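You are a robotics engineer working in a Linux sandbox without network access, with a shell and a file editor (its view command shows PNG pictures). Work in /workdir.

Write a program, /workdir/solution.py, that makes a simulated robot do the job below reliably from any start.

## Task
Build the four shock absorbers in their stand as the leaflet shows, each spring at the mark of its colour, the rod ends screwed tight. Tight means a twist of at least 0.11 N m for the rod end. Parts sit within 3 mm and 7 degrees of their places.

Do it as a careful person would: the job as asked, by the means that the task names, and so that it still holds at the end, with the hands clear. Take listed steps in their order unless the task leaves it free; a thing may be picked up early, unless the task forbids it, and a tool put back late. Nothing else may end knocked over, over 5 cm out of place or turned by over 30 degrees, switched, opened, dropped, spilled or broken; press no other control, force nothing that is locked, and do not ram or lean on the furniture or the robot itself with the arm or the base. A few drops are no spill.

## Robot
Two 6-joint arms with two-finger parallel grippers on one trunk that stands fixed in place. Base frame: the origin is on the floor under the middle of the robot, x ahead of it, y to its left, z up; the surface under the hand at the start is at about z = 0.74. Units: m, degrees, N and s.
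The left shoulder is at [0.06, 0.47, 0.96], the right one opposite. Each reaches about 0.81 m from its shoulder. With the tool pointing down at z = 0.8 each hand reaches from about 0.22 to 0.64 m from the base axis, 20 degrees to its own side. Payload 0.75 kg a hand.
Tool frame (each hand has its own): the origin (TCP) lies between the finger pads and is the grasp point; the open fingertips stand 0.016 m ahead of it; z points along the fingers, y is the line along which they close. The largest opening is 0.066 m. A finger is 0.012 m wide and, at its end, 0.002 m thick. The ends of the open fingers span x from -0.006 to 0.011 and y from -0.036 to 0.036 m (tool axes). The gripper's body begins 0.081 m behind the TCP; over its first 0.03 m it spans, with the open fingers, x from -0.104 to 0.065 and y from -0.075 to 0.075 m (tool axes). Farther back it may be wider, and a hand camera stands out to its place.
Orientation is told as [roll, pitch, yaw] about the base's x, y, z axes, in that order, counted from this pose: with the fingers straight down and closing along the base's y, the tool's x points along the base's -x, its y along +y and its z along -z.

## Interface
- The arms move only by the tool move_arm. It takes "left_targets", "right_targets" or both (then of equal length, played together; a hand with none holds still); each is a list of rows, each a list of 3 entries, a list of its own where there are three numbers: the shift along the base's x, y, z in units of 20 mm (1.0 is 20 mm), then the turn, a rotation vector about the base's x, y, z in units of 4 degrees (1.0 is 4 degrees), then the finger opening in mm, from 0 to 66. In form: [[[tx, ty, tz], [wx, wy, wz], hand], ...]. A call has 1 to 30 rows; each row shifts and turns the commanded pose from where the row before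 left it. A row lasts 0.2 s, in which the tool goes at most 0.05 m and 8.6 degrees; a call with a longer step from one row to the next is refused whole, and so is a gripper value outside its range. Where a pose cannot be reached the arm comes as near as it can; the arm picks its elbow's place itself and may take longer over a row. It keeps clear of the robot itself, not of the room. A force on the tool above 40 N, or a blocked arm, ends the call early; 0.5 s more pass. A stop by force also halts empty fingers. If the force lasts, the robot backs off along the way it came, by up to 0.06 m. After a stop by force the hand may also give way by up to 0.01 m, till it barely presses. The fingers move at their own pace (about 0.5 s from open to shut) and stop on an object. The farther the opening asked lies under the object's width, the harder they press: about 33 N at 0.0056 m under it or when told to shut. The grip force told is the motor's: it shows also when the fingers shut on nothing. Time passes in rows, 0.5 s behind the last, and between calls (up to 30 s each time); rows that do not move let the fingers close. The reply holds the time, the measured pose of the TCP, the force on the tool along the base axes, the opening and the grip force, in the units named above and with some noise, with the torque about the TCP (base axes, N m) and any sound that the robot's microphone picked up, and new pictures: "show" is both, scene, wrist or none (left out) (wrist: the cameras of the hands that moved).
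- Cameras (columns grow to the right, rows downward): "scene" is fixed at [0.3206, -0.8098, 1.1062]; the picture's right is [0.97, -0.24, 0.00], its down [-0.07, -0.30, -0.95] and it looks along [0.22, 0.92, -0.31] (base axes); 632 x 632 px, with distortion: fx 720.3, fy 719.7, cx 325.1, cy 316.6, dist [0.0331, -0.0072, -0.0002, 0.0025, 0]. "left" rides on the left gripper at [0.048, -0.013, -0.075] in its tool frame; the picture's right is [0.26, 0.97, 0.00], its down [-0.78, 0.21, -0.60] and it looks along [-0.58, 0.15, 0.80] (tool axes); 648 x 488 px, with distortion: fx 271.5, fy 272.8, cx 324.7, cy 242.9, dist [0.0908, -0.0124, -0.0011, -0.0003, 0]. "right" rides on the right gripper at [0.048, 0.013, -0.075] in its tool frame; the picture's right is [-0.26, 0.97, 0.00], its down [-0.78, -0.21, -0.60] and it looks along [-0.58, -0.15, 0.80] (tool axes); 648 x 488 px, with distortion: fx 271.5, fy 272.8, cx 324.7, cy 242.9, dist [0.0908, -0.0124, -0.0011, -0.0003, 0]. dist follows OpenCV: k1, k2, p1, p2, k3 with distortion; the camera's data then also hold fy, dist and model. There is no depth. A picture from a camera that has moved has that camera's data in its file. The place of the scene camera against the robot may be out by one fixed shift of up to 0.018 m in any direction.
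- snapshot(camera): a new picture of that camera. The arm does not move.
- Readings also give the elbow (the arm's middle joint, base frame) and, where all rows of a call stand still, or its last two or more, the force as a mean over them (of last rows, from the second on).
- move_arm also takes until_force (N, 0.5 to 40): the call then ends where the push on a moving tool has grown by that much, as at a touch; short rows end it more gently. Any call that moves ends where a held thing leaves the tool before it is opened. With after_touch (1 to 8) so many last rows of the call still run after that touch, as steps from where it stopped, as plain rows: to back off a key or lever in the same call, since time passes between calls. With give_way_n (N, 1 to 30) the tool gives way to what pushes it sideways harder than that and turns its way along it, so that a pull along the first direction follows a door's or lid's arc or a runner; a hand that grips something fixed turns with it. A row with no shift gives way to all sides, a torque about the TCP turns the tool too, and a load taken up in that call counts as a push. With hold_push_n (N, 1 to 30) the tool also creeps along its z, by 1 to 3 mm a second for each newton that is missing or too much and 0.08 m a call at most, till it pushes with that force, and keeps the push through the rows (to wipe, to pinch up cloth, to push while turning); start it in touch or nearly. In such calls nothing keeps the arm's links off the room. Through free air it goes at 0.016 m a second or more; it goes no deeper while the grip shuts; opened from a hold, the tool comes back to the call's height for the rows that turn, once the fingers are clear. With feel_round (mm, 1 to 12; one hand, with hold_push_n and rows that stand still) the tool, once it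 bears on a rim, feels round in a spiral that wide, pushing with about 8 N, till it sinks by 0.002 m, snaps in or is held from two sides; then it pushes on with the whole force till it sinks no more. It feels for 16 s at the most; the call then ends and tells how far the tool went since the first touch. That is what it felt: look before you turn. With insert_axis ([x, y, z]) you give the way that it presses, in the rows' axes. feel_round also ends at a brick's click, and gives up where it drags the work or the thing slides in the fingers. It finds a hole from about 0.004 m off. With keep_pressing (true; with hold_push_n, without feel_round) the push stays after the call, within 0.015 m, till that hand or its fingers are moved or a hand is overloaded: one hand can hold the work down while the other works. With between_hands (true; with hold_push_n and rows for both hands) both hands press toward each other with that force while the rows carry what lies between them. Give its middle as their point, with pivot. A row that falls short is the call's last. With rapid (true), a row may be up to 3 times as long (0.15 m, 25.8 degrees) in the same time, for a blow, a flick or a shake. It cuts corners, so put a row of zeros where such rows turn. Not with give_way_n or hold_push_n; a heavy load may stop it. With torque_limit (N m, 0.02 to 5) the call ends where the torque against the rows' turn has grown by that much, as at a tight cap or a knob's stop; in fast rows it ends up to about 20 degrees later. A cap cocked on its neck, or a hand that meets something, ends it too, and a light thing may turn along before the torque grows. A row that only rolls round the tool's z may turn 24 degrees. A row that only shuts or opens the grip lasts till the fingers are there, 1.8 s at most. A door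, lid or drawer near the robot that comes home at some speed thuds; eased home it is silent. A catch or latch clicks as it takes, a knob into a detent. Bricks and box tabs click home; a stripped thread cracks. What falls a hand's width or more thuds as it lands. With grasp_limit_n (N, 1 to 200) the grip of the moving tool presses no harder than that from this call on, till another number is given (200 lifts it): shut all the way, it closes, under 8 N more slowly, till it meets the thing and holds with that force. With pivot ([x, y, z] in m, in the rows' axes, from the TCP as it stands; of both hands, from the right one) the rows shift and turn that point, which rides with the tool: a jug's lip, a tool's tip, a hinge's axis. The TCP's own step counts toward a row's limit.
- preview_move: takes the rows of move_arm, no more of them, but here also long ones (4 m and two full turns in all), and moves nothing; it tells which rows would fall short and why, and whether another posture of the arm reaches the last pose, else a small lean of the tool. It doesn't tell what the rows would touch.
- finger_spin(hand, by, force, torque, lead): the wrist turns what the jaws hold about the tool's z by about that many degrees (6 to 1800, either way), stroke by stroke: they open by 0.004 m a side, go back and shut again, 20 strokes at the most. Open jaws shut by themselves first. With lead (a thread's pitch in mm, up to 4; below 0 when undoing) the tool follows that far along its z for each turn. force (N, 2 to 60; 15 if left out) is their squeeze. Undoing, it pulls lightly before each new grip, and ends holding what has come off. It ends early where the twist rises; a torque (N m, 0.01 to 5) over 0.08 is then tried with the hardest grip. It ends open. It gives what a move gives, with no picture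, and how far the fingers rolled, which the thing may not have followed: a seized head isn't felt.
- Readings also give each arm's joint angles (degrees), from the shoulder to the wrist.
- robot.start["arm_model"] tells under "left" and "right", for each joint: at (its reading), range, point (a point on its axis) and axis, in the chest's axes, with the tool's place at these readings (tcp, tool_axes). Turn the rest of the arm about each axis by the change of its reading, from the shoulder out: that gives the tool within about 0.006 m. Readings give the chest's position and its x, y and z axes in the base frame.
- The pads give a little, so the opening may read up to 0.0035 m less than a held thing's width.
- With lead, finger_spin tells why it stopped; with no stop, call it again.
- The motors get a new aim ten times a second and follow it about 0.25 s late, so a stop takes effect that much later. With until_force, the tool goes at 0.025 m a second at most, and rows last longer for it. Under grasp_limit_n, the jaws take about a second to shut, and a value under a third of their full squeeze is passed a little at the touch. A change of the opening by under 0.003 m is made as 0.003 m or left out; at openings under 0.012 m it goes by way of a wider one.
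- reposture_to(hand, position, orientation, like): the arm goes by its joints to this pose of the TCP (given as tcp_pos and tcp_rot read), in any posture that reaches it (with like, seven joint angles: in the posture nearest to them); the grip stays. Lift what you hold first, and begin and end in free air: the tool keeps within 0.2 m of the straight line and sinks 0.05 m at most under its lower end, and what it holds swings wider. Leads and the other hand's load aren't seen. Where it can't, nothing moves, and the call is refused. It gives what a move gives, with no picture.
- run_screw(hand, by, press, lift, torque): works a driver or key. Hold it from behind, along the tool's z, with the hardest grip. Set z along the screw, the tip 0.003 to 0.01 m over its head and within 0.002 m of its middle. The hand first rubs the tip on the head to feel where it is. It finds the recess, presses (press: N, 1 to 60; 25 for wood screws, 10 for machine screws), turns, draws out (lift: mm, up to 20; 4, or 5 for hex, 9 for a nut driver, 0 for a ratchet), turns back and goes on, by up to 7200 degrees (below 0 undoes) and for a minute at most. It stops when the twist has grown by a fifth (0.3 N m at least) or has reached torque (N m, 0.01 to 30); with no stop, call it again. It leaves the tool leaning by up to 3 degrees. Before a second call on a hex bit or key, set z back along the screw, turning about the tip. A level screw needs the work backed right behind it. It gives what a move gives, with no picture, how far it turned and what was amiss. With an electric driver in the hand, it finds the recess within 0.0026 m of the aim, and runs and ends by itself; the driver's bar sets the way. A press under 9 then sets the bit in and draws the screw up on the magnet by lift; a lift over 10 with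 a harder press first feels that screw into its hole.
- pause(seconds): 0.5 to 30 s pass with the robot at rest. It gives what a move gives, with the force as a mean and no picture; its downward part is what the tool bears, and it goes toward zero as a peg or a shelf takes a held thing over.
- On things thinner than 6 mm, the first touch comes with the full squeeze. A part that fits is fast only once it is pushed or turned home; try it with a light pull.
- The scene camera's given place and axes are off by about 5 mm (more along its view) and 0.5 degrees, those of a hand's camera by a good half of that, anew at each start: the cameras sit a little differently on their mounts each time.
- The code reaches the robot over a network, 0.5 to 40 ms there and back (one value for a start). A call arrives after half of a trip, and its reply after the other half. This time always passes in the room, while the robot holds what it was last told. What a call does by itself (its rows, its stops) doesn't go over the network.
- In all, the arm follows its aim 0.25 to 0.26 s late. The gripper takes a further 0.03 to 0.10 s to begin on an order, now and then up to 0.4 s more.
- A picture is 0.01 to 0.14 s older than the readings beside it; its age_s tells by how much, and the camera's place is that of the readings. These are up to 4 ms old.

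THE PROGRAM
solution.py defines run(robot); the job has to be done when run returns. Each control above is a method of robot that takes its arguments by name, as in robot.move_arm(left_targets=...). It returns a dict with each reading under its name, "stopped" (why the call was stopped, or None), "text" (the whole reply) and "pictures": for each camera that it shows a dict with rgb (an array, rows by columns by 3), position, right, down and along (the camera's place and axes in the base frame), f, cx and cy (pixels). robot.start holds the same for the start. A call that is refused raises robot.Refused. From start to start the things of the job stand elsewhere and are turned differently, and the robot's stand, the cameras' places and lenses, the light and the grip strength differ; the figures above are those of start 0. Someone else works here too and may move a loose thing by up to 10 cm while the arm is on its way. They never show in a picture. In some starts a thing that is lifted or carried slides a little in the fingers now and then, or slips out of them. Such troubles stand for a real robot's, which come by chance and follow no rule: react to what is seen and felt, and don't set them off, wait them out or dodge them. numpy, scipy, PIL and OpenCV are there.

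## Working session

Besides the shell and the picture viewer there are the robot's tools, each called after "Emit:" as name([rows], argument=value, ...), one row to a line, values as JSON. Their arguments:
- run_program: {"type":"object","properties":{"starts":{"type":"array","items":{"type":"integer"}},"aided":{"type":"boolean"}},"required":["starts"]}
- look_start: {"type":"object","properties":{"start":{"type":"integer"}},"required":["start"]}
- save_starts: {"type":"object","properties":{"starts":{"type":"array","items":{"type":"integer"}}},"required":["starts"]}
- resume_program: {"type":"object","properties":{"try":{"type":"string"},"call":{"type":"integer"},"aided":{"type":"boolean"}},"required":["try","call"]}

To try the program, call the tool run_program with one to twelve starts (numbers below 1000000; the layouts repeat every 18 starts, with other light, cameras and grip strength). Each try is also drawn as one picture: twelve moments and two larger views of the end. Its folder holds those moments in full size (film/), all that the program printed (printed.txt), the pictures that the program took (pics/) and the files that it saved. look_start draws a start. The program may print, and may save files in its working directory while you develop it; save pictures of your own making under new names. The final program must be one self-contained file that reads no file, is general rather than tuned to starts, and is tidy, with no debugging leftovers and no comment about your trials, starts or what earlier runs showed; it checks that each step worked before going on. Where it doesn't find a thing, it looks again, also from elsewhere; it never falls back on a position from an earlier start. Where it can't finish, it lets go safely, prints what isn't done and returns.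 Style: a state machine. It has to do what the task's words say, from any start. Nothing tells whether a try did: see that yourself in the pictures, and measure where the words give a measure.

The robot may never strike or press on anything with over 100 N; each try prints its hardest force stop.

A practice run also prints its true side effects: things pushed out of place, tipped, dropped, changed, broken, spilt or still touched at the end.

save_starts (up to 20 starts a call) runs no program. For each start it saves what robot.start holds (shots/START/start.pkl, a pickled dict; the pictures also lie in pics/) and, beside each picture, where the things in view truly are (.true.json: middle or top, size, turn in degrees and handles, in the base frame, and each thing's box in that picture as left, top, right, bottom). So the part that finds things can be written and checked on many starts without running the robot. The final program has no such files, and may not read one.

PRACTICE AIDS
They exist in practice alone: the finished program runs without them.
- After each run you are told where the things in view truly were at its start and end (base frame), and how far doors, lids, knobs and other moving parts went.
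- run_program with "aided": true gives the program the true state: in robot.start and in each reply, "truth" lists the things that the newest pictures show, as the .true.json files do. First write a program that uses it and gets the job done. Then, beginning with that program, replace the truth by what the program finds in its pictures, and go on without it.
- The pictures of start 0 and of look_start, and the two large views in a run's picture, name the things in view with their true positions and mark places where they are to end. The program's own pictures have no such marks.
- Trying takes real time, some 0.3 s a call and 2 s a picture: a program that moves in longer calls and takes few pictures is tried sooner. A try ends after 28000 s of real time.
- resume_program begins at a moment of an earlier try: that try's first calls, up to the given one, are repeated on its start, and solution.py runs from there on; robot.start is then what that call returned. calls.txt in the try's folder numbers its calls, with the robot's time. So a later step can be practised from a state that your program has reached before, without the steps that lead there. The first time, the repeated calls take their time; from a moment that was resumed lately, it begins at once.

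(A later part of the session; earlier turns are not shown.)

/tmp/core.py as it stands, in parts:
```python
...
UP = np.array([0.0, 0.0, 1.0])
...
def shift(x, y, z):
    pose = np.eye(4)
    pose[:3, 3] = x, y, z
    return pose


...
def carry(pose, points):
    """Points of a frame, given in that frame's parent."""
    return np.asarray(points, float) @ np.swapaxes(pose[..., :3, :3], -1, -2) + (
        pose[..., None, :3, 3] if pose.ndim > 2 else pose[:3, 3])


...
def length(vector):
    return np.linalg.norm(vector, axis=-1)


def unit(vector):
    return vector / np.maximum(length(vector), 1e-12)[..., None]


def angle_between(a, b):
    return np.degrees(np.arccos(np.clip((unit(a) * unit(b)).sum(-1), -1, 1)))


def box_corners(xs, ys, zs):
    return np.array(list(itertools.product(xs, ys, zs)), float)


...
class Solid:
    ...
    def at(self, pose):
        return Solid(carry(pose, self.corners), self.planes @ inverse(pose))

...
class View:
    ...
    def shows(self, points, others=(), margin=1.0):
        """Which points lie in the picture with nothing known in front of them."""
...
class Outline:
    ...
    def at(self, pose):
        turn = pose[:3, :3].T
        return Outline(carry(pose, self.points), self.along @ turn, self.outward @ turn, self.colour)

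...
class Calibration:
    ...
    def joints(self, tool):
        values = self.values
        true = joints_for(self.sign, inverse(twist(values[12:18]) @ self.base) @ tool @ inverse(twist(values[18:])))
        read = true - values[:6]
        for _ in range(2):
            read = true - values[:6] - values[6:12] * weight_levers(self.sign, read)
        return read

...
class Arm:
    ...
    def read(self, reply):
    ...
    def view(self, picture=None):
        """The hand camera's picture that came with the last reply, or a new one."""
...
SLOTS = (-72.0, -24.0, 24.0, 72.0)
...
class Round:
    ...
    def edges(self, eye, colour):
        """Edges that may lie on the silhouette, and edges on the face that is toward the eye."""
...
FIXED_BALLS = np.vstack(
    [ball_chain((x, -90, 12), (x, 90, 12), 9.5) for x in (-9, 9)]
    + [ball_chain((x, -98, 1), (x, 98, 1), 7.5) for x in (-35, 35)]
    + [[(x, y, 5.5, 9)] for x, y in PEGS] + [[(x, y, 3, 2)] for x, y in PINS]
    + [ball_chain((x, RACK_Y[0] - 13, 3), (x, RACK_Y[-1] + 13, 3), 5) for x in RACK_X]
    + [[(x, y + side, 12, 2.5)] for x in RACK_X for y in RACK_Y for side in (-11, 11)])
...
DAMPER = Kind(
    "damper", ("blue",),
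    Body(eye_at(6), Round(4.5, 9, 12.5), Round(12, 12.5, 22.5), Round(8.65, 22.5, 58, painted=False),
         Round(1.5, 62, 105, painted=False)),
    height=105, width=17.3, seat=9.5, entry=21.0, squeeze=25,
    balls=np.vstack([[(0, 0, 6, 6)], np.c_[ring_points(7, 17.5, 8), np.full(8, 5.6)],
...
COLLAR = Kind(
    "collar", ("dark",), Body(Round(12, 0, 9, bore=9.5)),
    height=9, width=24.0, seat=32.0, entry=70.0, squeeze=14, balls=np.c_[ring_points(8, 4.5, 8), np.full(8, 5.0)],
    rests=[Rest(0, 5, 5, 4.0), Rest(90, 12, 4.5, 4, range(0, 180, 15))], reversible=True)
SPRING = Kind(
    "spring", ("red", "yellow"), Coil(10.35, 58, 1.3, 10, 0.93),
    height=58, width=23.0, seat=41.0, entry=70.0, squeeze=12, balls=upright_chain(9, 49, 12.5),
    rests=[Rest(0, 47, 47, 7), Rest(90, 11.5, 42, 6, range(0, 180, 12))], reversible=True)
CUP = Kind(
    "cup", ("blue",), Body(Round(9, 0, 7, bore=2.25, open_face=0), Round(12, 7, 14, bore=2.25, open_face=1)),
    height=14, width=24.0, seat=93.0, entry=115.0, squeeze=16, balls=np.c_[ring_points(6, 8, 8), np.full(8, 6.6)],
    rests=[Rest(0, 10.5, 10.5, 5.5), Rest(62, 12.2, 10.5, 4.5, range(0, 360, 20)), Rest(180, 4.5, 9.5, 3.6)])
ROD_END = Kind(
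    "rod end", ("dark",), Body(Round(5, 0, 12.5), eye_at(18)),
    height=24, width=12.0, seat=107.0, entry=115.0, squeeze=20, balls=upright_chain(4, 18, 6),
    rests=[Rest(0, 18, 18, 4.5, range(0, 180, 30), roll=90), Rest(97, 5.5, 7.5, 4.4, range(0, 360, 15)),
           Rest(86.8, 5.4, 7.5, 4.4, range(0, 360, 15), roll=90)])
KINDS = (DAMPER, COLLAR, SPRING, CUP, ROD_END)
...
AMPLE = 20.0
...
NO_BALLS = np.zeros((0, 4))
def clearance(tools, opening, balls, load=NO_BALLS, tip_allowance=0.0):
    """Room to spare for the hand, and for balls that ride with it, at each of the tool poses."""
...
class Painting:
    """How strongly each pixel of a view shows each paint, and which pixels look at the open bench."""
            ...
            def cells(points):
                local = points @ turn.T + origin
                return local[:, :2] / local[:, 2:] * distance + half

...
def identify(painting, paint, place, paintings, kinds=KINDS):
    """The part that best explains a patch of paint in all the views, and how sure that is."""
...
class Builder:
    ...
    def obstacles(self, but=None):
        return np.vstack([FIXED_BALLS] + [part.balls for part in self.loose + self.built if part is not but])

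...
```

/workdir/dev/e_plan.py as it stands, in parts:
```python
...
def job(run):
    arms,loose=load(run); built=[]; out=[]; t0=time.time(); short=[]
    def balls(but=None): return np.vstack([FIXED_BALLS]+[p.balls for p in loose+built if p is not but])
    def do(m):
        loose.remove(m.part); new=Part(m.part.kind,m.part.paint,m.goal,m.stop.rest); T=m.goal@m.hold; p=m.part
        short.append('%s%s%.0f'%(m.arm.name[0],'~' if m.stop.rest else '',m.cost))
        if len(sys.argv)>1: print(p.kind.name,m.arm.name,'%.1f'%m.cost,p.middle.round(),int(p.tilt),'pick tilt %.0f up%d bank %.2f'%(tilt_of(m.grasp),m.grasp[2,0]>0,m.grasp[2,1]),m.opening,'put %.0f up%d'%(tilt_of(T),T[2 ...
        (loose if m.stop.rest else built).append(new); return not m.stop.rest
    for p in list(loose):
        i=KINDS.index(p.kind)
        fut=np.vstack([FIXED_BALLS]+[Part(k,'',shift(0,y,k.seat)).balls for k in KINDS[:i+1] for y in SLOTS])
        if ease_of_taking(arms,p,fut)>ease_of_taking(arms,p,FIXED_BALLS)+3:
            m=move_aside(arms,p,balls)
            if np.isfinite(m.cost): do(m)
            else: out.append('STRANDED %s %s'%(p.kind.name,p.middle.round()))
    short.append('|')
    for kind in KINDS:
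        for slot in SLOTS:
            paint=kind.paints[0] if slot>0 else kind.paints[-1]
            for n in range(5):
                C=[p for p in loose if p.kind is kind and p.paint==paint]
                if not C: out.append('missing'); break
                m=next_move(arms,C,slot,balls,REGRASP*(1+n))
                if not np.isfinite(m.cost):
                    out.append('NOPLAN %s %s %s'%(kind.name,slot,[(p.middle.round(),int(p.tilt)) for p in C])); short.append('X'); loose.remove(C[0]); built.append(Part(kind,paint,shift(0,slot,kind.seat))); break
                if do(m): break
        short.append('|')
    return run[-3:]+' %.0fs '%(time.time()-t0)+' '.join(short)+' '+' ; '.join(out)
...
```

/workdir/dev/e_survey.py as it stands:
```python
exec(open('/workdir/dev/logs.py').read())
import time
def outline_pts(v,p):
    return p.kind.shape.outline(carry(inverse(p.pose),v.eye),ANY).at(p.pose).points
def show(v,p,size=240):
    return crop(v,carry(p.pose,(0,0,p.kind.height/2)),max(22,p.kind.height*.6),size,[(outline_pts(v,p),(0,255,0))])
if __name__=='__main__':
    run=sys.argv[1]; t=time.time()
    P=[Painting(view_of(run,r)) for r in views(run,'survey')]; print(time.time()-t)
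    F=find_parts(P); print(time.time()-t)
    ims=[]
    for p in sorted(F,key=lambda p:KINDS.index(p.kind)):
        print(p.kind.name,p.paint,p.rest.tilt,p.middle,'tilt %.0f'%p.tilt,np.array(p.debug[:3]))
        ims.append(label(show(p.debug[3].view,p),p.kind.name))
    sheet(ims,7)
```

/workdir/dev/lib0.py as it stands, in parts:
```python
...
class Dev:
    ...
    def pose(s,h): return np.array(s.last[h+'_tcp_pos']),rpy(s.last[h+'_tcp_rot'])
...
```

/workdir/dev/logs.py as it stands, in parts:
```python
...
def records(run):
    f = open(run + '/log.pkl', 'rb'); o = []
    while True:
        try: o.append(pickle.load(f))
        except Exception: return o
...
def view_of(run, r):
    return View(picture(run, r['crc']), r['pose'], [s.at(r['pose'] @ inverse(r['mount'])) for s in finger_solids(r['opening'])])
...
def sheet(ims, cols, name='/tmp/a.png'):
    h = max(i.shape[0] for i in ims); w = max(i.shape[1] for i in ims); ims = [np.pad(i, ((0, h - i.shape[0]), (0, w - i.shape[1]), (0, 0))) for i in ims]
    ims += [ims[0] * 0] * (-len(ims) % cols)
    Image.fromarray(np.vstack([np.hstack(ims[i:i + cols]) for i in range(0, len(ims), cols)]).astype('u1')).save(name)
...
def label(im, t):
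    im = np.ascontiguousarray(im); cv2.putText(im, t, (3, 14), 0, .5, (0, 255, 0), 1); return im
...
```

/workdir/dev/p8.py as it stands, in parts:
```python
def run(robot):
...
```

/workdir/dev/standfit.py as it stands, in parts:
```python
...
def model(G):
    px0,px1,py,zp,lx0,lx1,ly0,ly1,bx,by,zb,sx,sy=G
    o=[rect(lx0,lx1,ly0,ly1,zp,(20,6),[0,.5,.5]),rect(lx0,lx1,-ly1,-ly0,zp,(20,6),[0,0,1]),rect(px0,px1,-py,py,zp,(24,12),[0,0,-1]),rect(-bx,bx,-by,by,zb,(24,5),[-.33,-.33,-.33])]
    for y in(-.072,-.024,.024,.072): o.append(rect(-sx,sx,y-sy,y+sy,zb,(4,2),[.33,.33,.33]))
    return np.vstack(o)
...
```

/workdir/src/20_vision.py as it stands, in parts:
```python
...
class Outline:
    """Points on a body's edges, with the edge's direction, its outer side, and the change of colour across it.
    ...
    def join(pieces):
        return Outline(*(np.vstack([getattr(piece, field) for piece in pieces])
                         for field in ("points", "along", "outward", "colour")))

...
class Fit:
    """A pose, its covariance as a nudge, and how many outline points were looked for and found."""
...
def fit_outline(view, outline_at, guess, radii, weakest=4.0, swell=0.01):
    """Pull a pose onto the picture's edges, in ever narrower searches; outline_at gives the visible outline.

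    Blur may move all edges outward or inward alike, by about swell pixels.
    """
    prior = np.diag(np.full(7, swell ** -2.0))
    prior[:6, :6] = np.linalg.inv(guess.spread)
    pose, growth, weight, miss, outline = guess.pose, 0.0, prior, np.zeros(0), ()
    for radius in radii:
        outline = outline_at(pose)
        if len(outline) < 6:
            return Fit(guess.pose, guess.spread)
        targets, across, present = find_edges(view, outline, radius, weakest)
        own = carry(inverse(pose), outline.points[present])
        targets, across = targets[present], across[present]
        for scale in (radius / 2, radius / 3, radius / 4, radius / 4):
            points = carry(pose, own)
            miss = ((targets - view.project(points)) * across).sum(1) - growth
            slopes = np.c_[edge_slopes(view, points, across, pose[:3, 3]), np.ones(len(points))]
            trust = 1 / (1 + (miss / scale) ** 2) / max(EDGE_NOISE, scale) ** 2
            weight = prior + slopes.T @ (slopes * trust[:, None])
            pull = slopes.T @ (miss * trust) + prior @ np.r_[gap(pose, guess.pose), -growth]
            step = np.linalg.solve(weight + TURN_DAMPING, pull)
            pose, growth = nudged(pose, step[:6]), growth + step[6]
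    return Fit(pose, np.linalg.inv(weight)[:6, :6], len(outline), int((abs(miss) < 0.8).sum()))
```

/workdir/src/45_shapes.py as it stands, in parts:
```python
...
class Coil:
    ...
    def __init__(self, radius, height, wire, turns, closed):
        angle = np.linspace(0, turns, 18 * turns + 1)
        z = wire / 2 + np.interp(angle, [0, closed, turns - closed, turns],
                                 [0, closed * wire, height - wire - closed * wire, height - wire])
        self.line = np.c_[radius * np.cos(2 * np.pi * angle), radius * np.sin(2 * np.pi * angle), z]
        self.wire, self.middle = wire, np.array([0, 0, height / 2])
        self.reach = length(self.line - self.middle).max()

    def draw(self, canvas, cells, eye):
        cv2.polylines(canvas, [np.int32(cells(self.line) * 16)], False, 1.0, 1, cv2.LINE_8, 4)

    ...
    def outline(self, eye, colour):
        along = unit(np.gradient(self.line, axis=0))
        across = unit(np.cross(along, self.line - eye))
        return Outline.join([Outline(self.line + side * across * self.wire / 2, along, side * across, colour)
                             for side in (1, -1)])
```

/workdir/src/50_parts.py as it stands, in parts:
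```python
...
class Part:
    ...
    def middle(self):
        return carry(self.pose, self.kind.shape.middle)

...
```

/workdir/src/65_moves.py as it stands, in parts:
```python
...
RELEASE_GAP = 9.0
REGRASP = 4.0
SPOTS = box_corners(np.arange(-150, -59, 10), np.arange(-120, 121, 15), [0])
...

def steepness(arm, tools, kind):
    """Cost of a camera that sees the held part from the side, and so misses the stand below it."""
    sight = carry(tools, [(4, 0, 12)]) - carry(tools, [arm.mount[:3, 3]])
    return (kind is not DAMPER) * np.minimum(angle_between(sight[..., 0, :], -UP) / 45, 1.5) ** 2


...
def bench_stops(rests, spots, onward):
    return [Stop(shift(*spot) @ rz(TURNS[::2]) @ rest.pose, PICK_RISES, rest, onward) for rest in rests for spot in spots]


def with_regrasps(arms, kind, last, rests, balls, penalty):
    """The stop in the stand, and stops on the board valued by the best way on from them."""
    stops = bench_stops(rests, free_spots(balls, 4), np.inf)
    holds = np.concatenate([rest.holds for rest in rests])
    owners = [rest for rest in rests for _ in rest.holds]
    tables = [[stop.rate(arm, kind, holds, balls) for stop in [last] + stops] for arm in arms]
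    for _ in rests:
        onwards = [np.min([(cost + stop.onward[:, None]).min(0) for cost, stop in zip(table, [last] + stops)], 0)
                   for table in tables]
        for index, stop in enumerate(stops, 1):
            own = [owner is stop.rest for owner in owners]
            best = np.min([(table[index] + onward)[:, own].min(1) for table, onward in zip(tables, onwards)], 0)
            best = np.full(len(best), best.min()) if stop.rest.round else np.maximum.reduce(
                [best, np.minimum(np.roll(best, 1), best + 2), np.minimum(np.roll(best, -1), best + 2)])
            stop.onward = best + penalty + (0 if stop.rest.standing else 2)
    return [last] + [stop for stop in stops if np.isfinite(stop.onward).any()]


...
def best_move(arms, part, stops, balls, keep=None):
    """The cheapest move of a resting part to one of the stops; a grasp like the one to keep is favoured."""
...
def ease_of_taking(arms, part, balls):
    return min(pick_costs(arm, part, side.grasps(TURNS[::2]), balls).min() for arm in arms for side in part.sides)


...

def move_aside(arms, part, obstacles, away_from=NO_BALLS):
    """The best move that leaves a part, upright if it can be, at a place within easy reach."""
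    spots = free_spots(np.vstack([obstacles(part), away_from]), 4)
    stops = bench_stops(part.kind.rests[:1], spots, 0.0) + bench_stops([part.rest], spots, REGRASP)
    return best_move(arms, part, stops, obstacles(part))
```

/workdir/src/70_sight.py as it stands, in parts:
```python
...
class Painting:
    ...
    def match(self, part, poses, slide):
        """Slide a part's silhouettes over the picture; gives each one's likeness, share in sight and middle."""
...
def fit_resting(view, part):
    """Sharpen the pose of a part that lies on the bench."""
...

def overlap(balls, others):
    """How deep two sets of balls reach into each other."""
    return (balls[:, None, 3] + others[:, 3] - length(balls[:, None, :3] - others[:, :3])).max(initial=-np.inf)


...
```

```bash
cd /workdir; python - <<'EOF'
p='/workdir/src/65_moves.py'; s=open(p).read()
a=s.index("SPOTS = "); b=s.index("def steepness")
s=s[:a]+'''SPOTS = box_corners(np.arange(-160, 121, 10), np.arange(-270, 271, 10), [0])
BETWEEN_ARMS = (-90, 0, 0)
OUT_OF_THE_WAY = ((-70, 230, 0), (-30, -210, 0))


def free_spots(balls, near, count):
    """Places on the board, well apart and near a point, with room to set a part down."""
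    spots = SPOTS[length(SPOTS - near) < 125]
    room = (length(spots[:, None, :2] - balls[:, :2]) - balls[:, 3]).min(1)
    chosen = []
    for index in np.argsort(0.15 * length(spots - near) - np.minimum(room, 55)):
        if room[index] > 26 and all(length(spots[index] - spot) > 45 for spot in chosen):
            chosen.append(spots[index])
    return chosen[:count]


'''+s[b:]
s=s.replace("free_spots(balls, 4), np.inf","free_spots(balls, BETWEEN_ARMS, 4), np.inf")
a=s.index("def move_aside(")
s=s[:a]+'''def move_aside(arms, part, obstacles, keep_free=NO_BALLS):
    """The best move that leaves a part out of the way and within easy reach, upright if it can be."""
    balls = np.vstack([obstacles(part), keep_free])
    spots = [spot for near in OUT_OF_THE_WAY for spot in free_spots(balls, near, 3)]
    stops = bench_stops(part.kind.rests[:1], spots, 0.0) + bench_stops([part.rest], spots, REGRASP)
    return best_move(arms, part, stops, obstacles(part))

'''
open(p,'w').write(s)
s=open('/workdir/dev/e_plan.py').read()
s=s.replace("for k in KINDS[:i+1] for y in SLOTS])","for k in KINDS[:i+1] for y in SLOTS]+[o.balls for o in loose if KINDS.index(o.kind)>i])")
s=s.replace("ease_of_taking(arms,p,FIXED_BALLS)+3","max(ease_of_taking(arms,p,balls(p)),2)+4")
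s=s.replace("m.arm.model.joints(T).round())","m.arm.model.joints(T).round(),'room %.1f %.1f'%(clearance(m.grasp,m.opening,balls(new),tip_allowance=AMPLE),clearance(T,p.kind.width+RELEASE_GAP,balls(new),tip_allowance=AMPLE)))")
open('/workdir/dev/e_plan.py','w').write(s)
EOF
export OMP_NUM_THREADS=1 OPENBLAS_NUM_THREADS=1; time python dev/e_plan.py 113 114
```

```text
collar right 2.6 [ 96. -70.   5.] 0 pick tilt 40 up1 bank 0.00 40.0 put 40 up1 [ -20. -200.    4.] 0 [ 23.  34. 113. 101.  23.  58.] room 6.2 16.4
damper left 3.4 [-39. 185.  17.] 88 pick tilt 27 up1 bank -0.14 33.3 put 62 up0 [  0. -72.  21.] 0 [ 63.  60.  61. -77.  44. 105.] room 4.1 20.0
damper left 2.2 [-39. 280.  17.] 88 pick tilt 33 up0 bank -0.00 33.3 put 56 up1 [  0. -24.  21.] 0 [ 62.  56.  66. -67.  50. -76.] room 5.3 17.5
damper left 2.4 [-39. 233.  17.] 88 pick tilt 33 up0 bank -0.00 33.3 put 56 up1 [ 0. 24. 21.] 0 [ 59.  50.  79. -73.  48. -67.] room 5.3 17.0
damper left 3.7 [-40. 137.  17.] 88 pick tilt 20 up1 bank -0.14 33.3 put 71 up0 [ 0. 72. 21.] 0 [  56.   46.  100. -113.   51.  147.] room 3.7 13.3
collar right 2.3 [ -20. -200.    4.] 0 pick tilt 33 up1 bank 0.00 40.0 put 33 up1 [  0. -72.  36.] 0 [ 36.  42.  85.  41.  29. 124.] room 18.2 4.0
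collar right 2.6 [-129.   95.    5.] 0 pick tilt 40 up1 bank 0.00 40.0 put 40 up1 [  0. -24.  36.] 0 [ 54.  49.  72. -43.  39. -96.] room 16.8 3.7
collar left 2.6 [-116.  278.    5.] 0 pick tilt 40 up1 bank 0.00 40.0 put 40 up1 [ 0. 24. 36.] 0 [ 54.  47.  78. -49.  36. -97.] room 16.8 3.7
collar left 2.4 [-86. 236.   5.] 0 pick tilt 33 up1 bank 0.00 40.0 put 33 up1 [ 0. 72. 36.] 0 [30. 53. 61. 39. 66. 80.] room 20.0 3.9
spring right 0.8 [  98. -378.   20.] 0 pick tilt 47 up1 bank 0.00 39.0 put 47 up1 [  0. -72.  70.] 0 [34. 35. 94. 77. 25. 90.] room 20.0 10.0
spring right 0.8 [  63. -235.   29.] 0 pick tilt 47 up1 bank 0.00 39.0 put 47 up1 [  0. -24.  70.] 0 [ 57.  47.  70. -49.  48. -86.] room 20.0 10.0
spring right 0.9 [  89. -175.   29.] 0 pick tilt 47 up1 bank 0.00 39.0 put 47 up1 [ 0. 24. 70.] 0 [ 58.  53.  59. -45.  47. -96.] room 20.0 9.2
spring right 2.5 [  64. -133.   29.] 0 pick tilt 54 up1 bank 0.00 39.0 put 54 up1 [ 0. 72. 70.] 0 [ 60.  59.  50. -52.  43. -97.] room 20.0 4.7
cup left 2.6 [-141.  -94.    7.] 0 pick tilt 40 up1 bank 0.00 40.0 put 40 up1 [  0. -72. 100.] 0 [ 46.  49.  60.  26.  36. 143.] room 20.0 3.7
cup left 2.6 [ 91. 115.   7.] 0 pick tilt 40 up1 bank 0.00 40.0 put 40 up1 [  0. -24. 100.] 0 [  52.   41.   74.  -26.   30. -138.] room 20.0 3.6
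cup right 2.6 [  42. -345.   -2.] 0 pick tilt 40 up1 bank 0.00 40.0 put 40 up1 [  0.  24. 100.] 0 [  56.   49.   60.  -31.   45. -115.] room 19.3 3.7
cup right 3.5 [ 149. -247.   -1.] 62 pick tilt 18 up1 bank 0.00 40.0 put 80 up1 [  0.  72. 100.] 0 [  63.   60.   65. -102.   50.  -50.] room 20.0 4.2
rod end right 1.3 [ -97. -188.   12.] 0 pick tilt 26 up1 bank 0.00 28.0 put 26 up1 [  0. -72. 119.] 0 [  48.   37.   71.  -15.   54. -126.] room 10.4 7.8
rod end right 6.0 [  12. -392.   -4.] 99 pick tilt 26 up0 bank -0.00 28.0 put 73 up1 [  0. -24. 119.] 0 [ 63.  53.  72. -80.  64. -57.] room 20.0 0.8
rod end right 6.5 [ -88. -154.    5.] 96 pick tilt 26 up0 bank -0.00 28.0 put 70 up1 [  0.  24. 119.] 0 [  56.   43.   89. -122.   32.  -35.] room 8.1 0.9
rod end right 8.9 [ -76. -243.    5.] 96 pick tilt 26 up0 bank -0.00 28.0 put 70 up1 [  0.  72. 119.] 0 [  56.   48.   79. -123.   25.  -38.] room 2.8 0.9
spring left 0.1 [ 69. -18.  29.] 0 pick tilt 54 up0 bank 0.00 39.0 put 54 up0 [-90. 230.  29.] 0 [ 54.  28. 126. -86.  51. 147.] room 20.0 20.0
damper left 3.9 [-39. 185.  17.] 88 pick tilt 27 up1 bank -0.14 33.3 put 62 up0 [  0. -72.  21.] 0 [ 62.  61.  59. -75.  47. 105.] room 3.7 20.0
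damper left 2.3 [-39. 280.  17.] 88 pick tilt 33 up0 bank -0.00 33.3 put 55 up1 [  0. -24.  21.] 0 [ 60.  56.  66. -65.  50. -77.] room 5.8 10.4
damper left 3.0 [-39. 232.  17.] 87 pick tilt 26 up1 bank 0.00 33.3 put 62 up0 [ 0. 24. 21.] 0 [ 59.  51.  80. -81.  51. 121.] room 2.8 17.0
damper left 6.3 [-39. 137.  17.] 89 pick tilt 20 up1 bank -0.14 33.3 put 71 up0 [ 0. 72. 21.] 0 [  55.   46.  100. -111.   53.  147.] room 3.6 3.3
collar right 2.4 [-140.   -1.    5.] 0 pick tilt 33 up1 bank 0.00 40.0 put 33 up1 [  0. -72.  36.] 0 [ 38.  43.  82.  33.  31. 120.] room 20.0 3.8
collar left 2.6 [ 87. 247.   4.] 0 pick tilt 40 up1 bank 0.00 40.0 put 40 up1 [  0. -24.  36.] 0 [  56.   54.   63.  -40.   45. -104.] room 16.8 3.7
collar left 2.6 [-121.  269.    5.] 0 pick tilt 40 up1 bank 0.00 40.0 put 40 up1 [ 0. 24. 36.] 0 [ 53.  47.  78. -48.  37. -96.] room 16.9 3.7
collar left 2.4 [-115.  182.    5.] 1 pick tilt 33 up1 bank 0.00 40.0 put 33 up1 [ 0. 72. 36.] 0 [29. 55. 58. 40. 70. 82.] room 20.0 3.8
spring right 0.8 [  65. -282.   29.] 0 pick tilt 47 up1 bank 0.00 39.0 put 47 up1 [  0. -72.  70.] 0 [36. 37. 92. 67. 26. 87.] room 20.0 10.0
spring right 0.8 [  66. -233.   29.] 0 pick tilt 47 up1 bank 0.00 39.0 put 47 up1 [  0. -24.  70.] 0 [ 59.  50.  66. -56.  52. -94.] room 20.0 10.0
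spring left 0.8 [-90. 230.  29.] 0 pick tilt 47 up1 bank 0.00 39.0 put 47 up1 [ 0. 24. 70.] 0 [ 56.  44.  76. -54.  47. -88.] room 20.0 10.0
spring right 3.4 [  34. -157.   29.] 0 pick tilt 54 up1 bank 0.00 39.0 put 54 up1 [ 0. 72. 70.] 0 [  62.   63.   44.  -57.   47. -106.] room 20.0 4.7
cup right 2.5 [  56. -368.   -2.] 0 pick tilt 40 up1 bank 0.00 40.0 put 40 up1 [  0. -72. 100.] 0 [  53.   38.   82.  -47.   41. -107.] room 20.0 3.7
cup left 2.6 [-130.  -65.    7.] 0 pick tilt 40 up1 bank 0.00 40.0 put 40 up1 [  0. -24. 100.] 0 [  57.   52.   54.  -36.   59. -106.] room 20.0 3.7
cup right 2.6 [-117.   66.    7.] 0 pick tilt 40 up1 bank 0.00 40.0 put 40 up1 [  0.  24. 100.] 0 [  58.   52.   55.  -37.   49. -123.] room 20.0 3.7
cup right 2.9 [ -59. -259.    7.] 0 pick tilt 40 up1 bank 0.00 40.0 put 40 up1 [  0.  72. 100.] 0 [ 50.  54.  51.   9.  37. 160.] room 18.0 3.7
rod end right 1.3 [ -96. -281.   12.] 0 pick tilt 33 up1 bank 0.00 28.0 put 33 up1 [  0. -72. 119.] 0 [ 40.  33.  82.  18.  36. 143.] room 10.2 8.0
rod end right 6.2 [-130. -182.    5.] 99 pick tilt 26 up0 bank -0.00 28.0 put 74 up1 [  0. -24. 119.] 0 [  58.   43.   95. -127.   44.  -38.] room 16.0 0.7
rod end right 10.6 [-104. -252.    5.] 100 pick tilt 26 up0 bank -0.00 28.0 put 74 up1 [  0.  24. 119.] 0 [  55.   45.   90. -149.   34.  -27.] room 1.8 0.7
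rod end right 12.3 [-73. -63.   5.] 97 pick tilt 26 up1 bank 0.00 28.0 put 26 up1 [-139.  -26.    5.] 97 [ 53.  39.  95.  24.  25. 133.] room 11.5 20.0
rod end left 5.8 [-139.  -26.    5.] 97 pick tilt 26 up0 bank -0.00 28.0 put 71 up1 [  0.  72. 119.] 0 [ 60.  47.  82. -79.  69. -56.] room 20.0 0.9
113 59s l~0 | l4 l2 l3 l6 | r2 l3 l3 l2 | r1 r1 l1 r3 | r3 l3 r3 r3 | r1 r6 r11 r~12 l6 | 
114 44s r~3 | l3 l2 l2 l4 | r2 r3 l3 l2 | r1 r1 r1 r2 | l3 l3 r3 r4 | r1 r6 r7 r9 | 
real	1m0.362s
user	1m30.806s
sys	0m3.279s
```

```bash
cd /workdir; cat > dev/e_hover.py <<'EOF'
__name__='x'
exec(open('/workdir/dev/e_survey.py').read())
KN={k.name:k for k in KINDS}
NAMES = {'shock damper': DAMPER, 'preload collar': COLLAR, 'coil spring': SPRING, 'spring cup': CUP, 'rod end': ROD_END}
def job(run):
    R=records(run); S=[r for r in R if r['kind']=='stand'][0]['S']; out=[]; ims=[]
    for i,r in enumerate(R):
        if r['kind']!='target': continue
        vr=R[i-1]; v=view_of(run,vr); n,paint,pose,ri=r['part']; k=KN[n]; p=Part(k,paint,pose,k.rests[ri])
        t=time.time(); P=Painting(v); s,q=identify(P,paint,p.middle,[P],[k]); dt=time.time()-t
        T=[(np.array(t['centre'])*1000-S,t) for t in vr['truth'] if NAMES.get(t['name']) is k]
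        c=lambda p:carry(p.pose,(0,0,k.height/2))
        tr=min(T,key=lambda a:length(a[0]-c(p))) if T else None
        if tr is not None and length(tr[0]-c(p))>15: tr=None
        tilt=angle_between(vr['tool'][:3,2],-UP); up=vr['tool'][2,0]>0
        if q is None:
            out.append('%s NONE %s tilt%.0f up%d truth %s'%(n,p.middle.round(),tilt,up,tr is not None)); ims.append(label(show(v,p),run[-3:]+' none')); continue
        d=c(q)-c(p); a=angle_between(q.pose[:3,2],p.pose[:3,2])
        line='%s s%.2f d%s a%.0f e%s tilt%.0f up%d'%(n,s,d.round(1),a,(c(q)-tr[0]).round(1) if tr else '',tilt,up)
        if s<0.8 or q.rest is not p.rest or length(d)>5 or (a>12 and a<168) or (a>168 and not k.reversible): out.append(line); ims.append(label(show(v,q),run[-3:]+' %.2f'%s))
        if tr: out.append((n,length((c(q)-tr[0])[:2]),length((c(p)-tr[0])[:2]),length(d[:2]),dt))
    return run[-3:],out,ims
runs=[r for r in sorted(glob.glob('/workdir/runs/03[34]_start*')) if len(sys.argv)<2 or r[-3:] in sys.argv[1:]]
import multiprocessing as mp
_m.job=job; job.__module__='sol'
ims=[]; E=[]
for n,out,im in mp.Pool(2).imap(job,runs):
    for o in out:
        if isinstance(o,str): print(n,o)
        else: E.append(o)
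    ims+=im
for k in KINDS:
    e=np.array([o[1:] for o in E if o[0]==k.name])
    if len(e): print(k.name,len(e),e.mean(0),e.max(0))
if ims: sheet(ims[:40],8)
EOF
export OMP_NUM_THREADS=1 OPENBLAS_NUM_THREADS=1; time python dev/e_hover.py
```

```text
108 rod end s0.75 d[0.  0.8 0.8] a2 e tilt41 up0
108 damper s0.61 d[-5.4 23.6 -6. ] a39 e[-3.3 22.5 -5.9] tilt46 up0
108 cup s0.84 d[-2.2  3.6 -3.9] a54 e[-1.1  0.9 -0.4] tilt29 up0
109 rod end s0.72 d[-1.  -0.3  0.1] a3 e tilt52 up0
109 damper s0.59 d[-67.5   0.1  -3.6] a177 e[-67.2   0.3  -4.4] tilt34 up0
110 rod end s0.80 d[-1.6  0.1  0. ] a2 e tilt19 up1
110 damper s0.79 d[ 2.5 -0.5  1.1] a1 e[ 2.8 -0.1  1.7] tilt42 up0
111 rod end s0.77 d[-1.   0.1  0.1] a4 e tilt28 up1
111 rod end s0.79 d[ 0.3 -0.3 -0.5] a1 e tilt48 up0
112 rod end s0.76 d[-0.7  1.   0.6] a8 e tilt22 up0
112 damper s0.73 d[-3.2 -1.3  0.7] a0 e[-3.3 -0.1 -0.1] tilt35 up0
113 rod end s0.77 d[ 2.6  6.6 -6.5] a86 e tilt47 up0
113 damper s0.81 d[-5.7 -1.2 -0.3] a2 e[-6.2  0.   0.1] tilt46 up0
114 damper s0.74 d[ 1.7  0.3 -2.8] a4 e[-1.6  0.5 -2.1] tilt16 up0
115 cup s0.44 d[-2.2 -3.4  4.1] a32 e[-4.9 -4.3  0.6] tilt30 up0
115 rod end s0.77 d[-0.7  0.6  0.4] a9 e tilt42 up0
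115 damper s0.80 d[1.4 0.1 2.2] a3 e[ 1.7 -0.2  2.2] tilt23 up0
115 rod end s0.73 d[0.6 5.8 1.3] a168 e tilt39 up0
116 damper s0.75 d[-0.8 -0.7 -2.3] a4 e[-0.4  0.4 -2.4] tilt17 up1
116 rod end s0.84 d[-0.9 -4.4  7.2] a94 e tilt38 up1
117 rod end s0.76 d[-0.4  1.4 -1.3] a4 e tilt35 up0
118 damper s0.71 d[1.8 1.2 2.6] a4 e[0.1 0.3 1.3] tilt23 up1
120 damper s0.71 d[ 1.   0.5 -1.4] a0 e[ 0.1  0.5 -2.2] tilt24 up1
120 rod end s0.73 d[-1.  -0.3  0.5] a9 e tilt40 up0
121 spring s0.87 d[-0.8  6.4 -0. ] a1 e[0.  6.8 0. ] tilt48 up0
121 cup s0.82 d[-1.8 -0.3 -3.7] a55 e[-0.1 -0.  -0.1] tilt38 up0
121 rod end s0.75 d[-4.8 -1.6  7.7] a95 e tilt30 up1
121 rod end s0.79 d[0.2 5.4 0.9] a169 e tilt35 up0
122 rod end s0.75 d[ 1.5 -3.   0. ] a2 e tilt48 up0
122 damper s0.73 d[ 1.1  0.5 -1.3] a3 e[-0.3  0.1 -0.9] tilt36 up1
122 collar NONE [ 27. 108.  12.] tilt21 up0 truth False
123 cup s0.78 d[-0.6  0.6 -0. ] a3 e[-1.1 -0.4 -0.1] tilt47 up0
124 collar NONE [  50. -200.   12.] tilt0 up1 truth False
124 damper s0.79 d[-0.8 -0.7  0.2] a1 e[ 1.9 -1.  -0.3] tilt19 up1
125 rod end s0.74 d[-5.  -0.1  0.5] a5 e tilt51 up0
125 rod end s0.74 d[-0.9 -1.3 -0.2] a2 e tilt33 up1
125 collar NONE [106. 102.   5.] tilt26 up1 truth True
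125 cup s0.80 d[-1.6  2.  -0.4] a3 e[-0.3  0.7 -0.4] tilt39 up0
damper 18 [6.63 1.42 6.75 0.27] [67.18  3.39 67.49  0.28]
collar 15 [1.71 1.43 1.28 0.1 ] [4.16 3.77 2.49 0.12]
spring 36 [2.16 2.3  1.6  0.1 ] [7.4  5.98 6.48 0.11]
cup 35 [1.9  1.54 1.71 0.16] [6.54 3.27 4.24 0.17]
real	0m14.227s
user	0m26.277s
sys	0m0.227s
```

View /tmp/a.png

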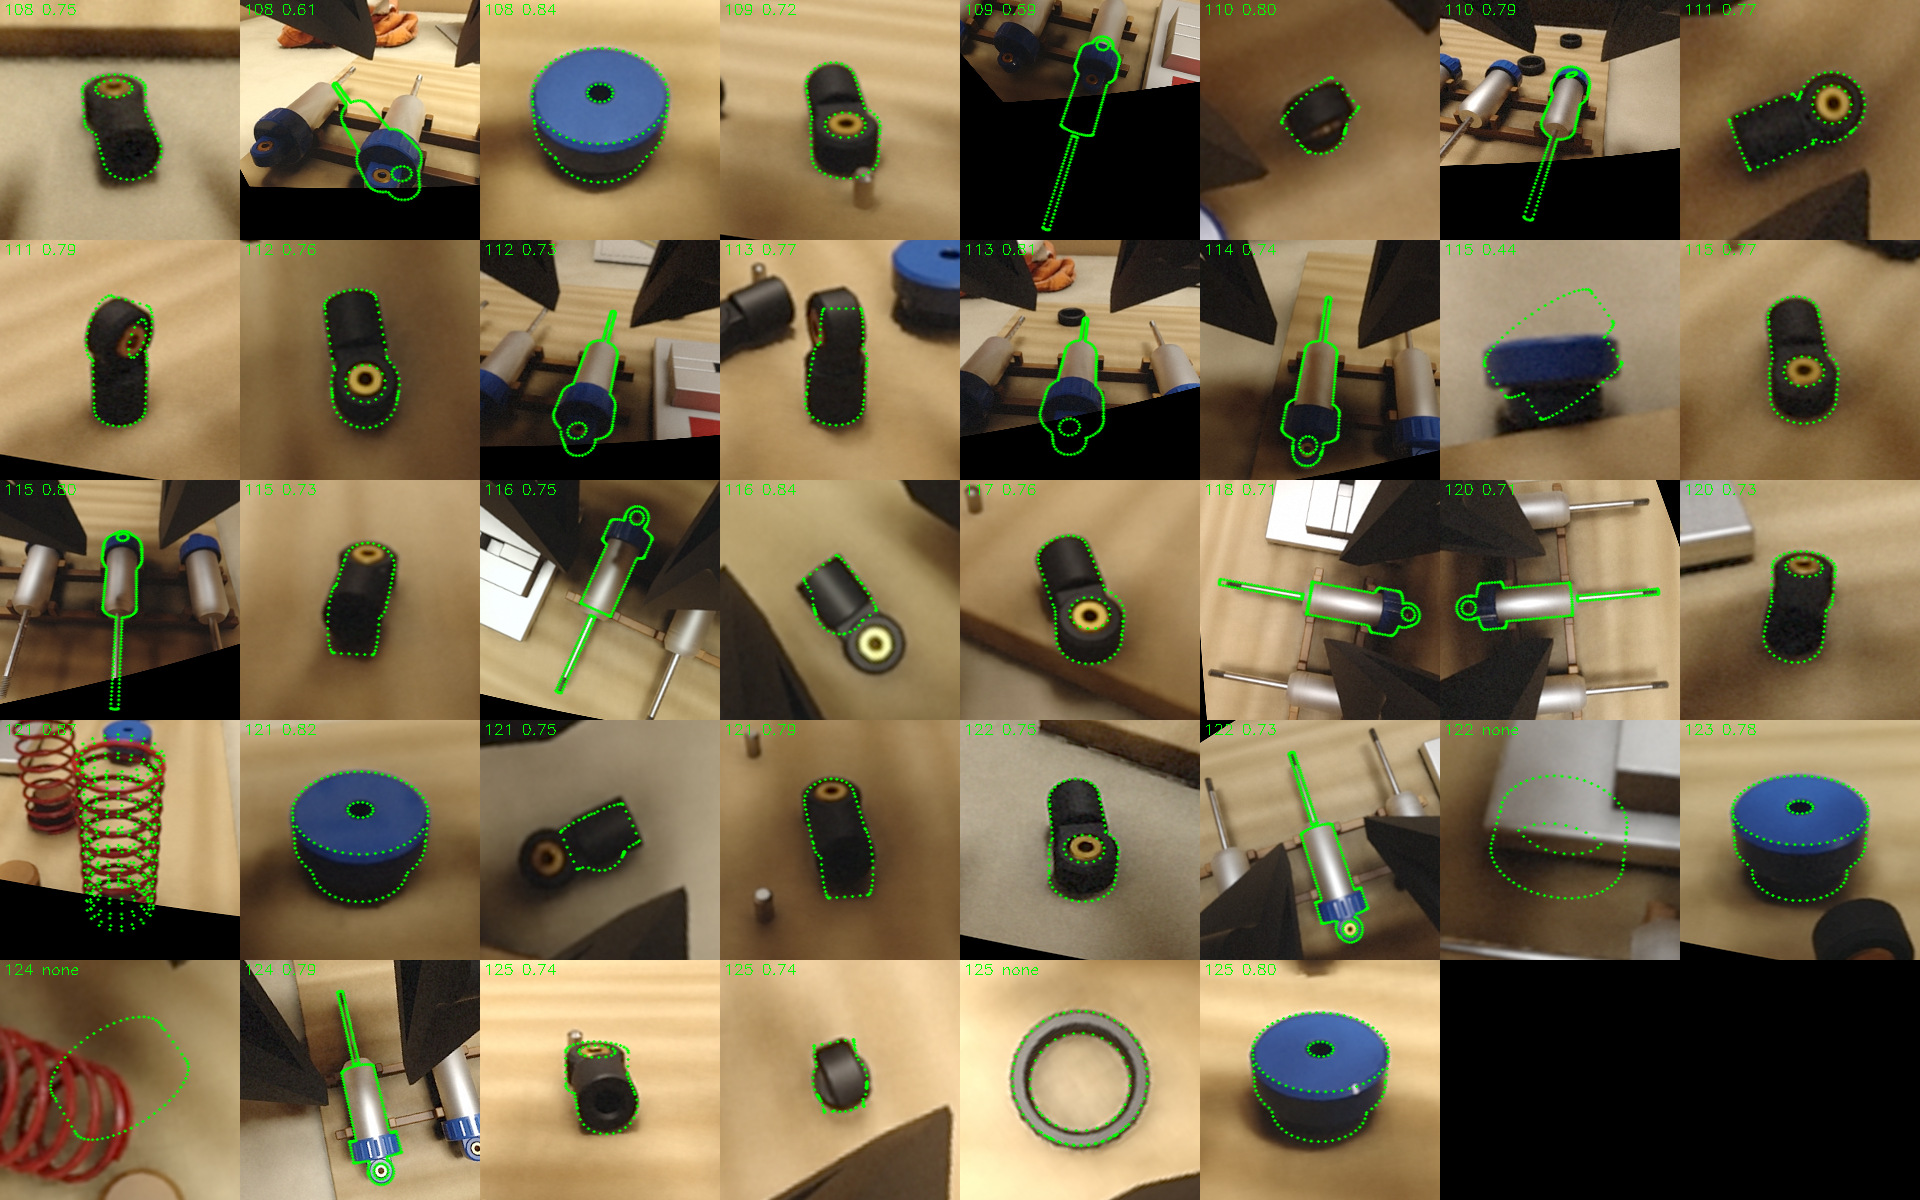

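```bash
cd /workdir; python - <<'EOF'
p='/workdir/src/70_sight.py'; s=open(p).read()
s=s.replace('''def overlap(balls, others):''','''def track(painting, part, fit_at, slide):
    """Follow a known part into a new view; gives the likeness of its paint there and the fit of its edges."""
    likeness, share, middles = painting.match(part, [part.pose], slide)
    eye, middle = painting.view.eye, part.middle
    way = middles[0] - eye
    across = (middle - eye) @ way / (way @ way) if part.rest is None else (middle[2] - eye[2]) / min(way[2], -1)
    step = eye + way * across - middle
    fits = [fit_at(part.at(shift(*move) @ part.pose)) for move in (step, np.zeros(3))[:1 + (length(step) > 1.5)]]
    return likeness[0] * (share[0] > 0.3), max(fits, key=lambda fit: fit.found * fit.share)


def overlap(balls, others):''')
open(p,'w').write(s)
s=open('/workdir/dev/e_hover.py').read()
a=s.index("        t=time.time(); P=Painting"); b=s.index("    return run[-3:]")
s=s[:a]+'''        P=Painting(v); l,f=track(P,p,lambda q:fit_resting(v,q),8); q=p.at(f.pose)
        c=lambda p:carry(p.pose,(0,0,k.height/2))
        tilt=angle_between(vr['tool'][:3,2],-UP); up=vr['tool'][2,0]>0
        d=c(q)-c(p); a=angle_between(q.pose[:3,2],p.pose[:3,2])
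        if l<0.65 or f.share<0.55 or length(d)>5 or a>10:
            out.append('%s l%.2f s%.2f n%d d%s a%.0f tilt%.0f up%d'%(n,l,f.share,f.sought,d.round(1),a,tilt,up)); ims.append(label(show(v,q),run[-3:]+' %.2f %.2f'%(l,f.share)))
        out.append((n,1,l,f.share,f.sought))
        for m in ((38,0,0),(-38,0,0),(0,24 if k is DAMPER else 38,0)):
            o=p.at(shift(*m)@p.pose)
            if v.shows(o.middle[None]).all():
                l,f=track(P,o,lambda q:fit_resting(v,q),8); out.append((n,0,l,f.share,f.sought))
'''+s[b:]
a=s.index("for k in KINDS:\n    e=")
s=s[:a]+'''for k in KINDS:
    for pos in (1,0):
        e=np.array([o[2:] for o in E if o[0]==k.name and o[1]==pos]); print(k.name,pos,len(e),'like',np.percentile(e[:,0],[0,10,50,90,100]),'share',np.percentile(e[:,1],[0,10,50,90,100]))
if ims: sheet(ims[:24],8)
'''
open('/workdir/dev/e_hover.py','w').write(s)
EOF
export OMP_NUM_THREADS=1 OPENBLAS_NUM_THREADS=1; time python dev/e_hover.py | grep -v spring.l
```

```text
108 cup l0.89 s0.41 n86 d[-4.   3.4 -0.1] a2 tilt29 up0
109 rod end l0.96 s0.53 n79 d[-0.1 -0.1 -0.5] a2 tilt52 up0
111 rod end l0.96 s0.48 n83 d[ 0.2 -0.1 -0.4] a1 tilt48 up0
112 damper l0.85 s0.55 n186 d[-3.1 -1.3  0.5] a0 tilt35 up0
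113 damper l0.92 s0.66 n131 d[-5.1 -1.1 -0.7] a2 tilt46 up0
114 damper l0.91 s0.53 n215 d[ 1.8  0.3 -2.9] a4 tilt16 up0
116 damper l0.91 s0.54 n225 d[-0.9 -0.5  1.8] a4 tilt17 up1
118 damper l0.84 s0.41 n229 d[ 1.6  4.3 -0.5] a4 tilt23 up1
120 damper l0.90 s0.45 n235 d[ 1.   0.5 -1.1] a1 tilt24 up1
121 cup l0.88 s0.47 n86 d[-4.2  0.4 -0.4] a3 tilt38 up0
121 rod end l0.89 s0.54 n99 d[-0.9  0.1 -0.1] a0 tilt30 up1
122 rod end l0.98 s0.54 n80 d[ 1.3 -2.8 -0.2] a2 tilt48 up0
122 damper l0.96 s0.52 n235 d[ 0.8  0.5 -1.6] a2 tilt36 up1
122 collar l0.71 s0.21 n90 d[4.5 0.5 0.1] a11 tilt21 up0
124 collar l0.01 s0.46 n72 d[ 3.4 -5.8 -0.1] a1 tilt0 up1
damper 1 18 like [0.75 0.82 0.88 0.96 0.97] share [0.41 0.5  0.63 0.75 0.78]
damper 0 40 like [0.   0.   0.08 0.45 0.74] share [0.13 0.17 0.24 0.36 0.48]
collar 1 18 like [0.01 0.71 0.95 0.99 0.99] share [0.21 0.57 0.85 1.   1.  ]
collar 0 46 like [0.   0.   0.04 0.44 0.9 ] share [0.02 0.04 0.16 0.32 0.97]
spring 1 36 like [0.83 0.92 0.96 0.98 0.99] share [0.3  0.35 0.46 0.59 0.68]
spring 0 83 like [0.   0.02 0.26 0.61 0.88] share [0.01 0.04 0.09 0.18 0.56]
cup 1 35 like [0.8  0.88 0.95 0.99 0.99] share [0.41 0.64 0.73 1.   1.  ]
cup 0 89 like [0.   0.   0.   0.22 0.56] share [0.   0.   0.04 0.13 0.34]
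rod end 1 38 like [0.89 0.92 0.96 0.97 0.98] share [0.48 0.56 0.7  0.83 0.89]
rod end 0 85 like [0.   0.   0.01 0.51 0.95] share [0.   0.05 0.17 0.3  0.87]
real	0m33.274s
user	1m4.503s
sys	0m0.228s
```

View /tmp/a.png

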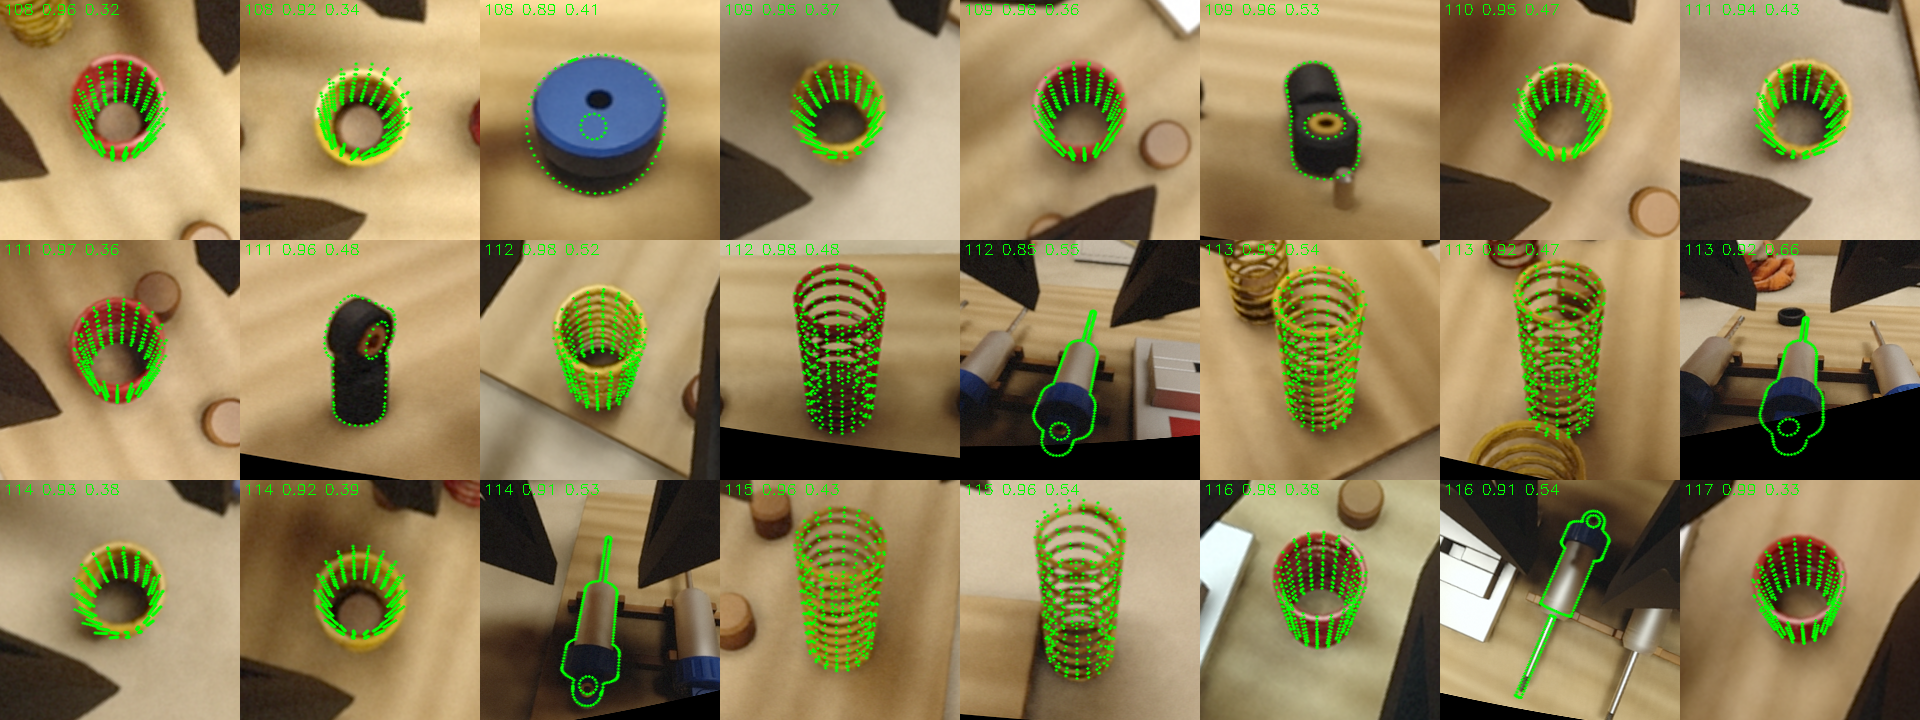

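```bash
cd /workdir; python - <<'EOF'
p='/workdir/src/45_shapes.py'; s=open(p).read()
s=s.replace("angle = np.linspace(0, turns, 18 * turns + 1)","angle = np.linspace(0, turns, 60 * turns + 1)")
s=s.replace("cells(self.line) * 16","cells(self.line[::3]) * 16")
a=s.index("        along = unit(np.gradient(self.line")
s=s[:a]+'''        """The edges of the wire that have no other turn right beside them."""
        points, along = self.line[::2], unit(np.gradient(self.line, axis=0))[::2]
        across = unit(np.cross(along, points - eye))
        both = Outline.join([Outline(points + side * across * self.wire / 2, along, side * across, colour)
                             for side in (1, -1)])
        wire = self.line - eye
        ways = unit(both.points + 0.7 * both.outward - eye)
        return both[((wire ** 2).sum(1) - (ways @ wire.T) ** 2).min(1) > (self.wire / 2 + 0.45) ** 2]

'''
open(p,'w').write(s)
p='/workdir/src/20_vision.py'; s=open(p).read()
s=s.replace('''    return Fit(pose, np.linalg.inv(weight)[:6, :6], len(outline), int((abs(miss) < 0.8).sum()))''','''    close = max(0.8, 0.45 * view.focal[0] / length(pose[:3, 3] - view.eye))
    return Fit(pose, np.linalg.inv(weight)[:6, :6], len(outline), int((abs(miss) < close).sum()))''')
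open(p,'w').write(s)
s=open('/workdir/dev/e_hover.py').read()
s=s.replace("if l<0.65 or f.share<0.55 or","if l<0.65 or f.share<0.6 or").replace("        out.append((n,1,","        elif k is SPRING and len(sys.argv)>1: ims.append(label(show(v,q),run[-3:]+' %.2f %.2f'%(l,f.share)))\n        out.append((n,1,")
open('/workdir/dev/e_hover.py','w').write(s)
EOF
export OMP_NUM_THREADS=1 OPENBLAS_NUM_THREADS=1; time python dev/e_hover.py 108 109 110 111 112 113 114 115 116 117 121 | grep -v spring.l
```

```text
108 rod end l0.95 s0.59 n79 d[-0.2  0.2  0.2] a4 tilt41 up0
108 cup l0.89 s0.48 n86 d[-4.   3.4 -0.1] a2 tilt29 up0
111 rod end l0.96 s0.58 n83 d[ 0.2 -0.1 -0.4] a1 tilt48 up0
114 damper l0.91 s0.56 n215 d[ 1.8  0.3 -2.9] a4 tilt16 up0
116 damper l0.91 s0.56 n225 d[-0.9 -0.5  1.8] a4 tilt17 up1
121 cup l0.88 s0.55 n86 d[-4.2  0.4 -0.4] a3 tilt38 up0
121 rod end l0.89 s0.55 n99 d[-0.9  0.1 -0.1] a0 tilt30 up1
damper 1 11 like [0.75 0.81 0.87 0.96 0.96] share [0.56 0.56 0.71 0.78 0.81]
damper 0 24 like [0.   0.   0.25 0.44 0.5 ] share [0.15 0.17 0.29 0.36 0.39]
collar 1 11 like [0.9  0.9  0.96 0.98 0.99] share [0.64 0.77 0.88 1.   1.  ]
collar 0 28 like [0.   0.   0.05 0.44 0.74] share [0.04 0.06 0.16 0.33 0.58]
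spring 1 22 like [0.91 0.92 0.96 0.98 0.99] share [0.6  0.66 0.73 0.93 0.97]
spring 0 49 like [0.   0.03 0.24 0.58 0.87] share [0.   0.04 0.13 0.27 0.67]
cup 1 21 like [0.85 0.89 0.95 0.99 0.99] share [0.48 0.68 0.76 1.   1.  ]
cup 0 53 like [0.   0.   0.   0.21 0.45] share [0.   0.   0.04 0.11 0.36]
rod end 1 23 like [0.89 0.92 0.95 0.97 0.97] share [0.55 0.6  0.73 0.84 0.88]
rod end 0 49 like [0.   0.   0.02 0.55 0.95] share [0.   0.04 0.17 0.32 0.87]
real	0m25.751s
user	0m46.363s
sys	0m0.283s
```

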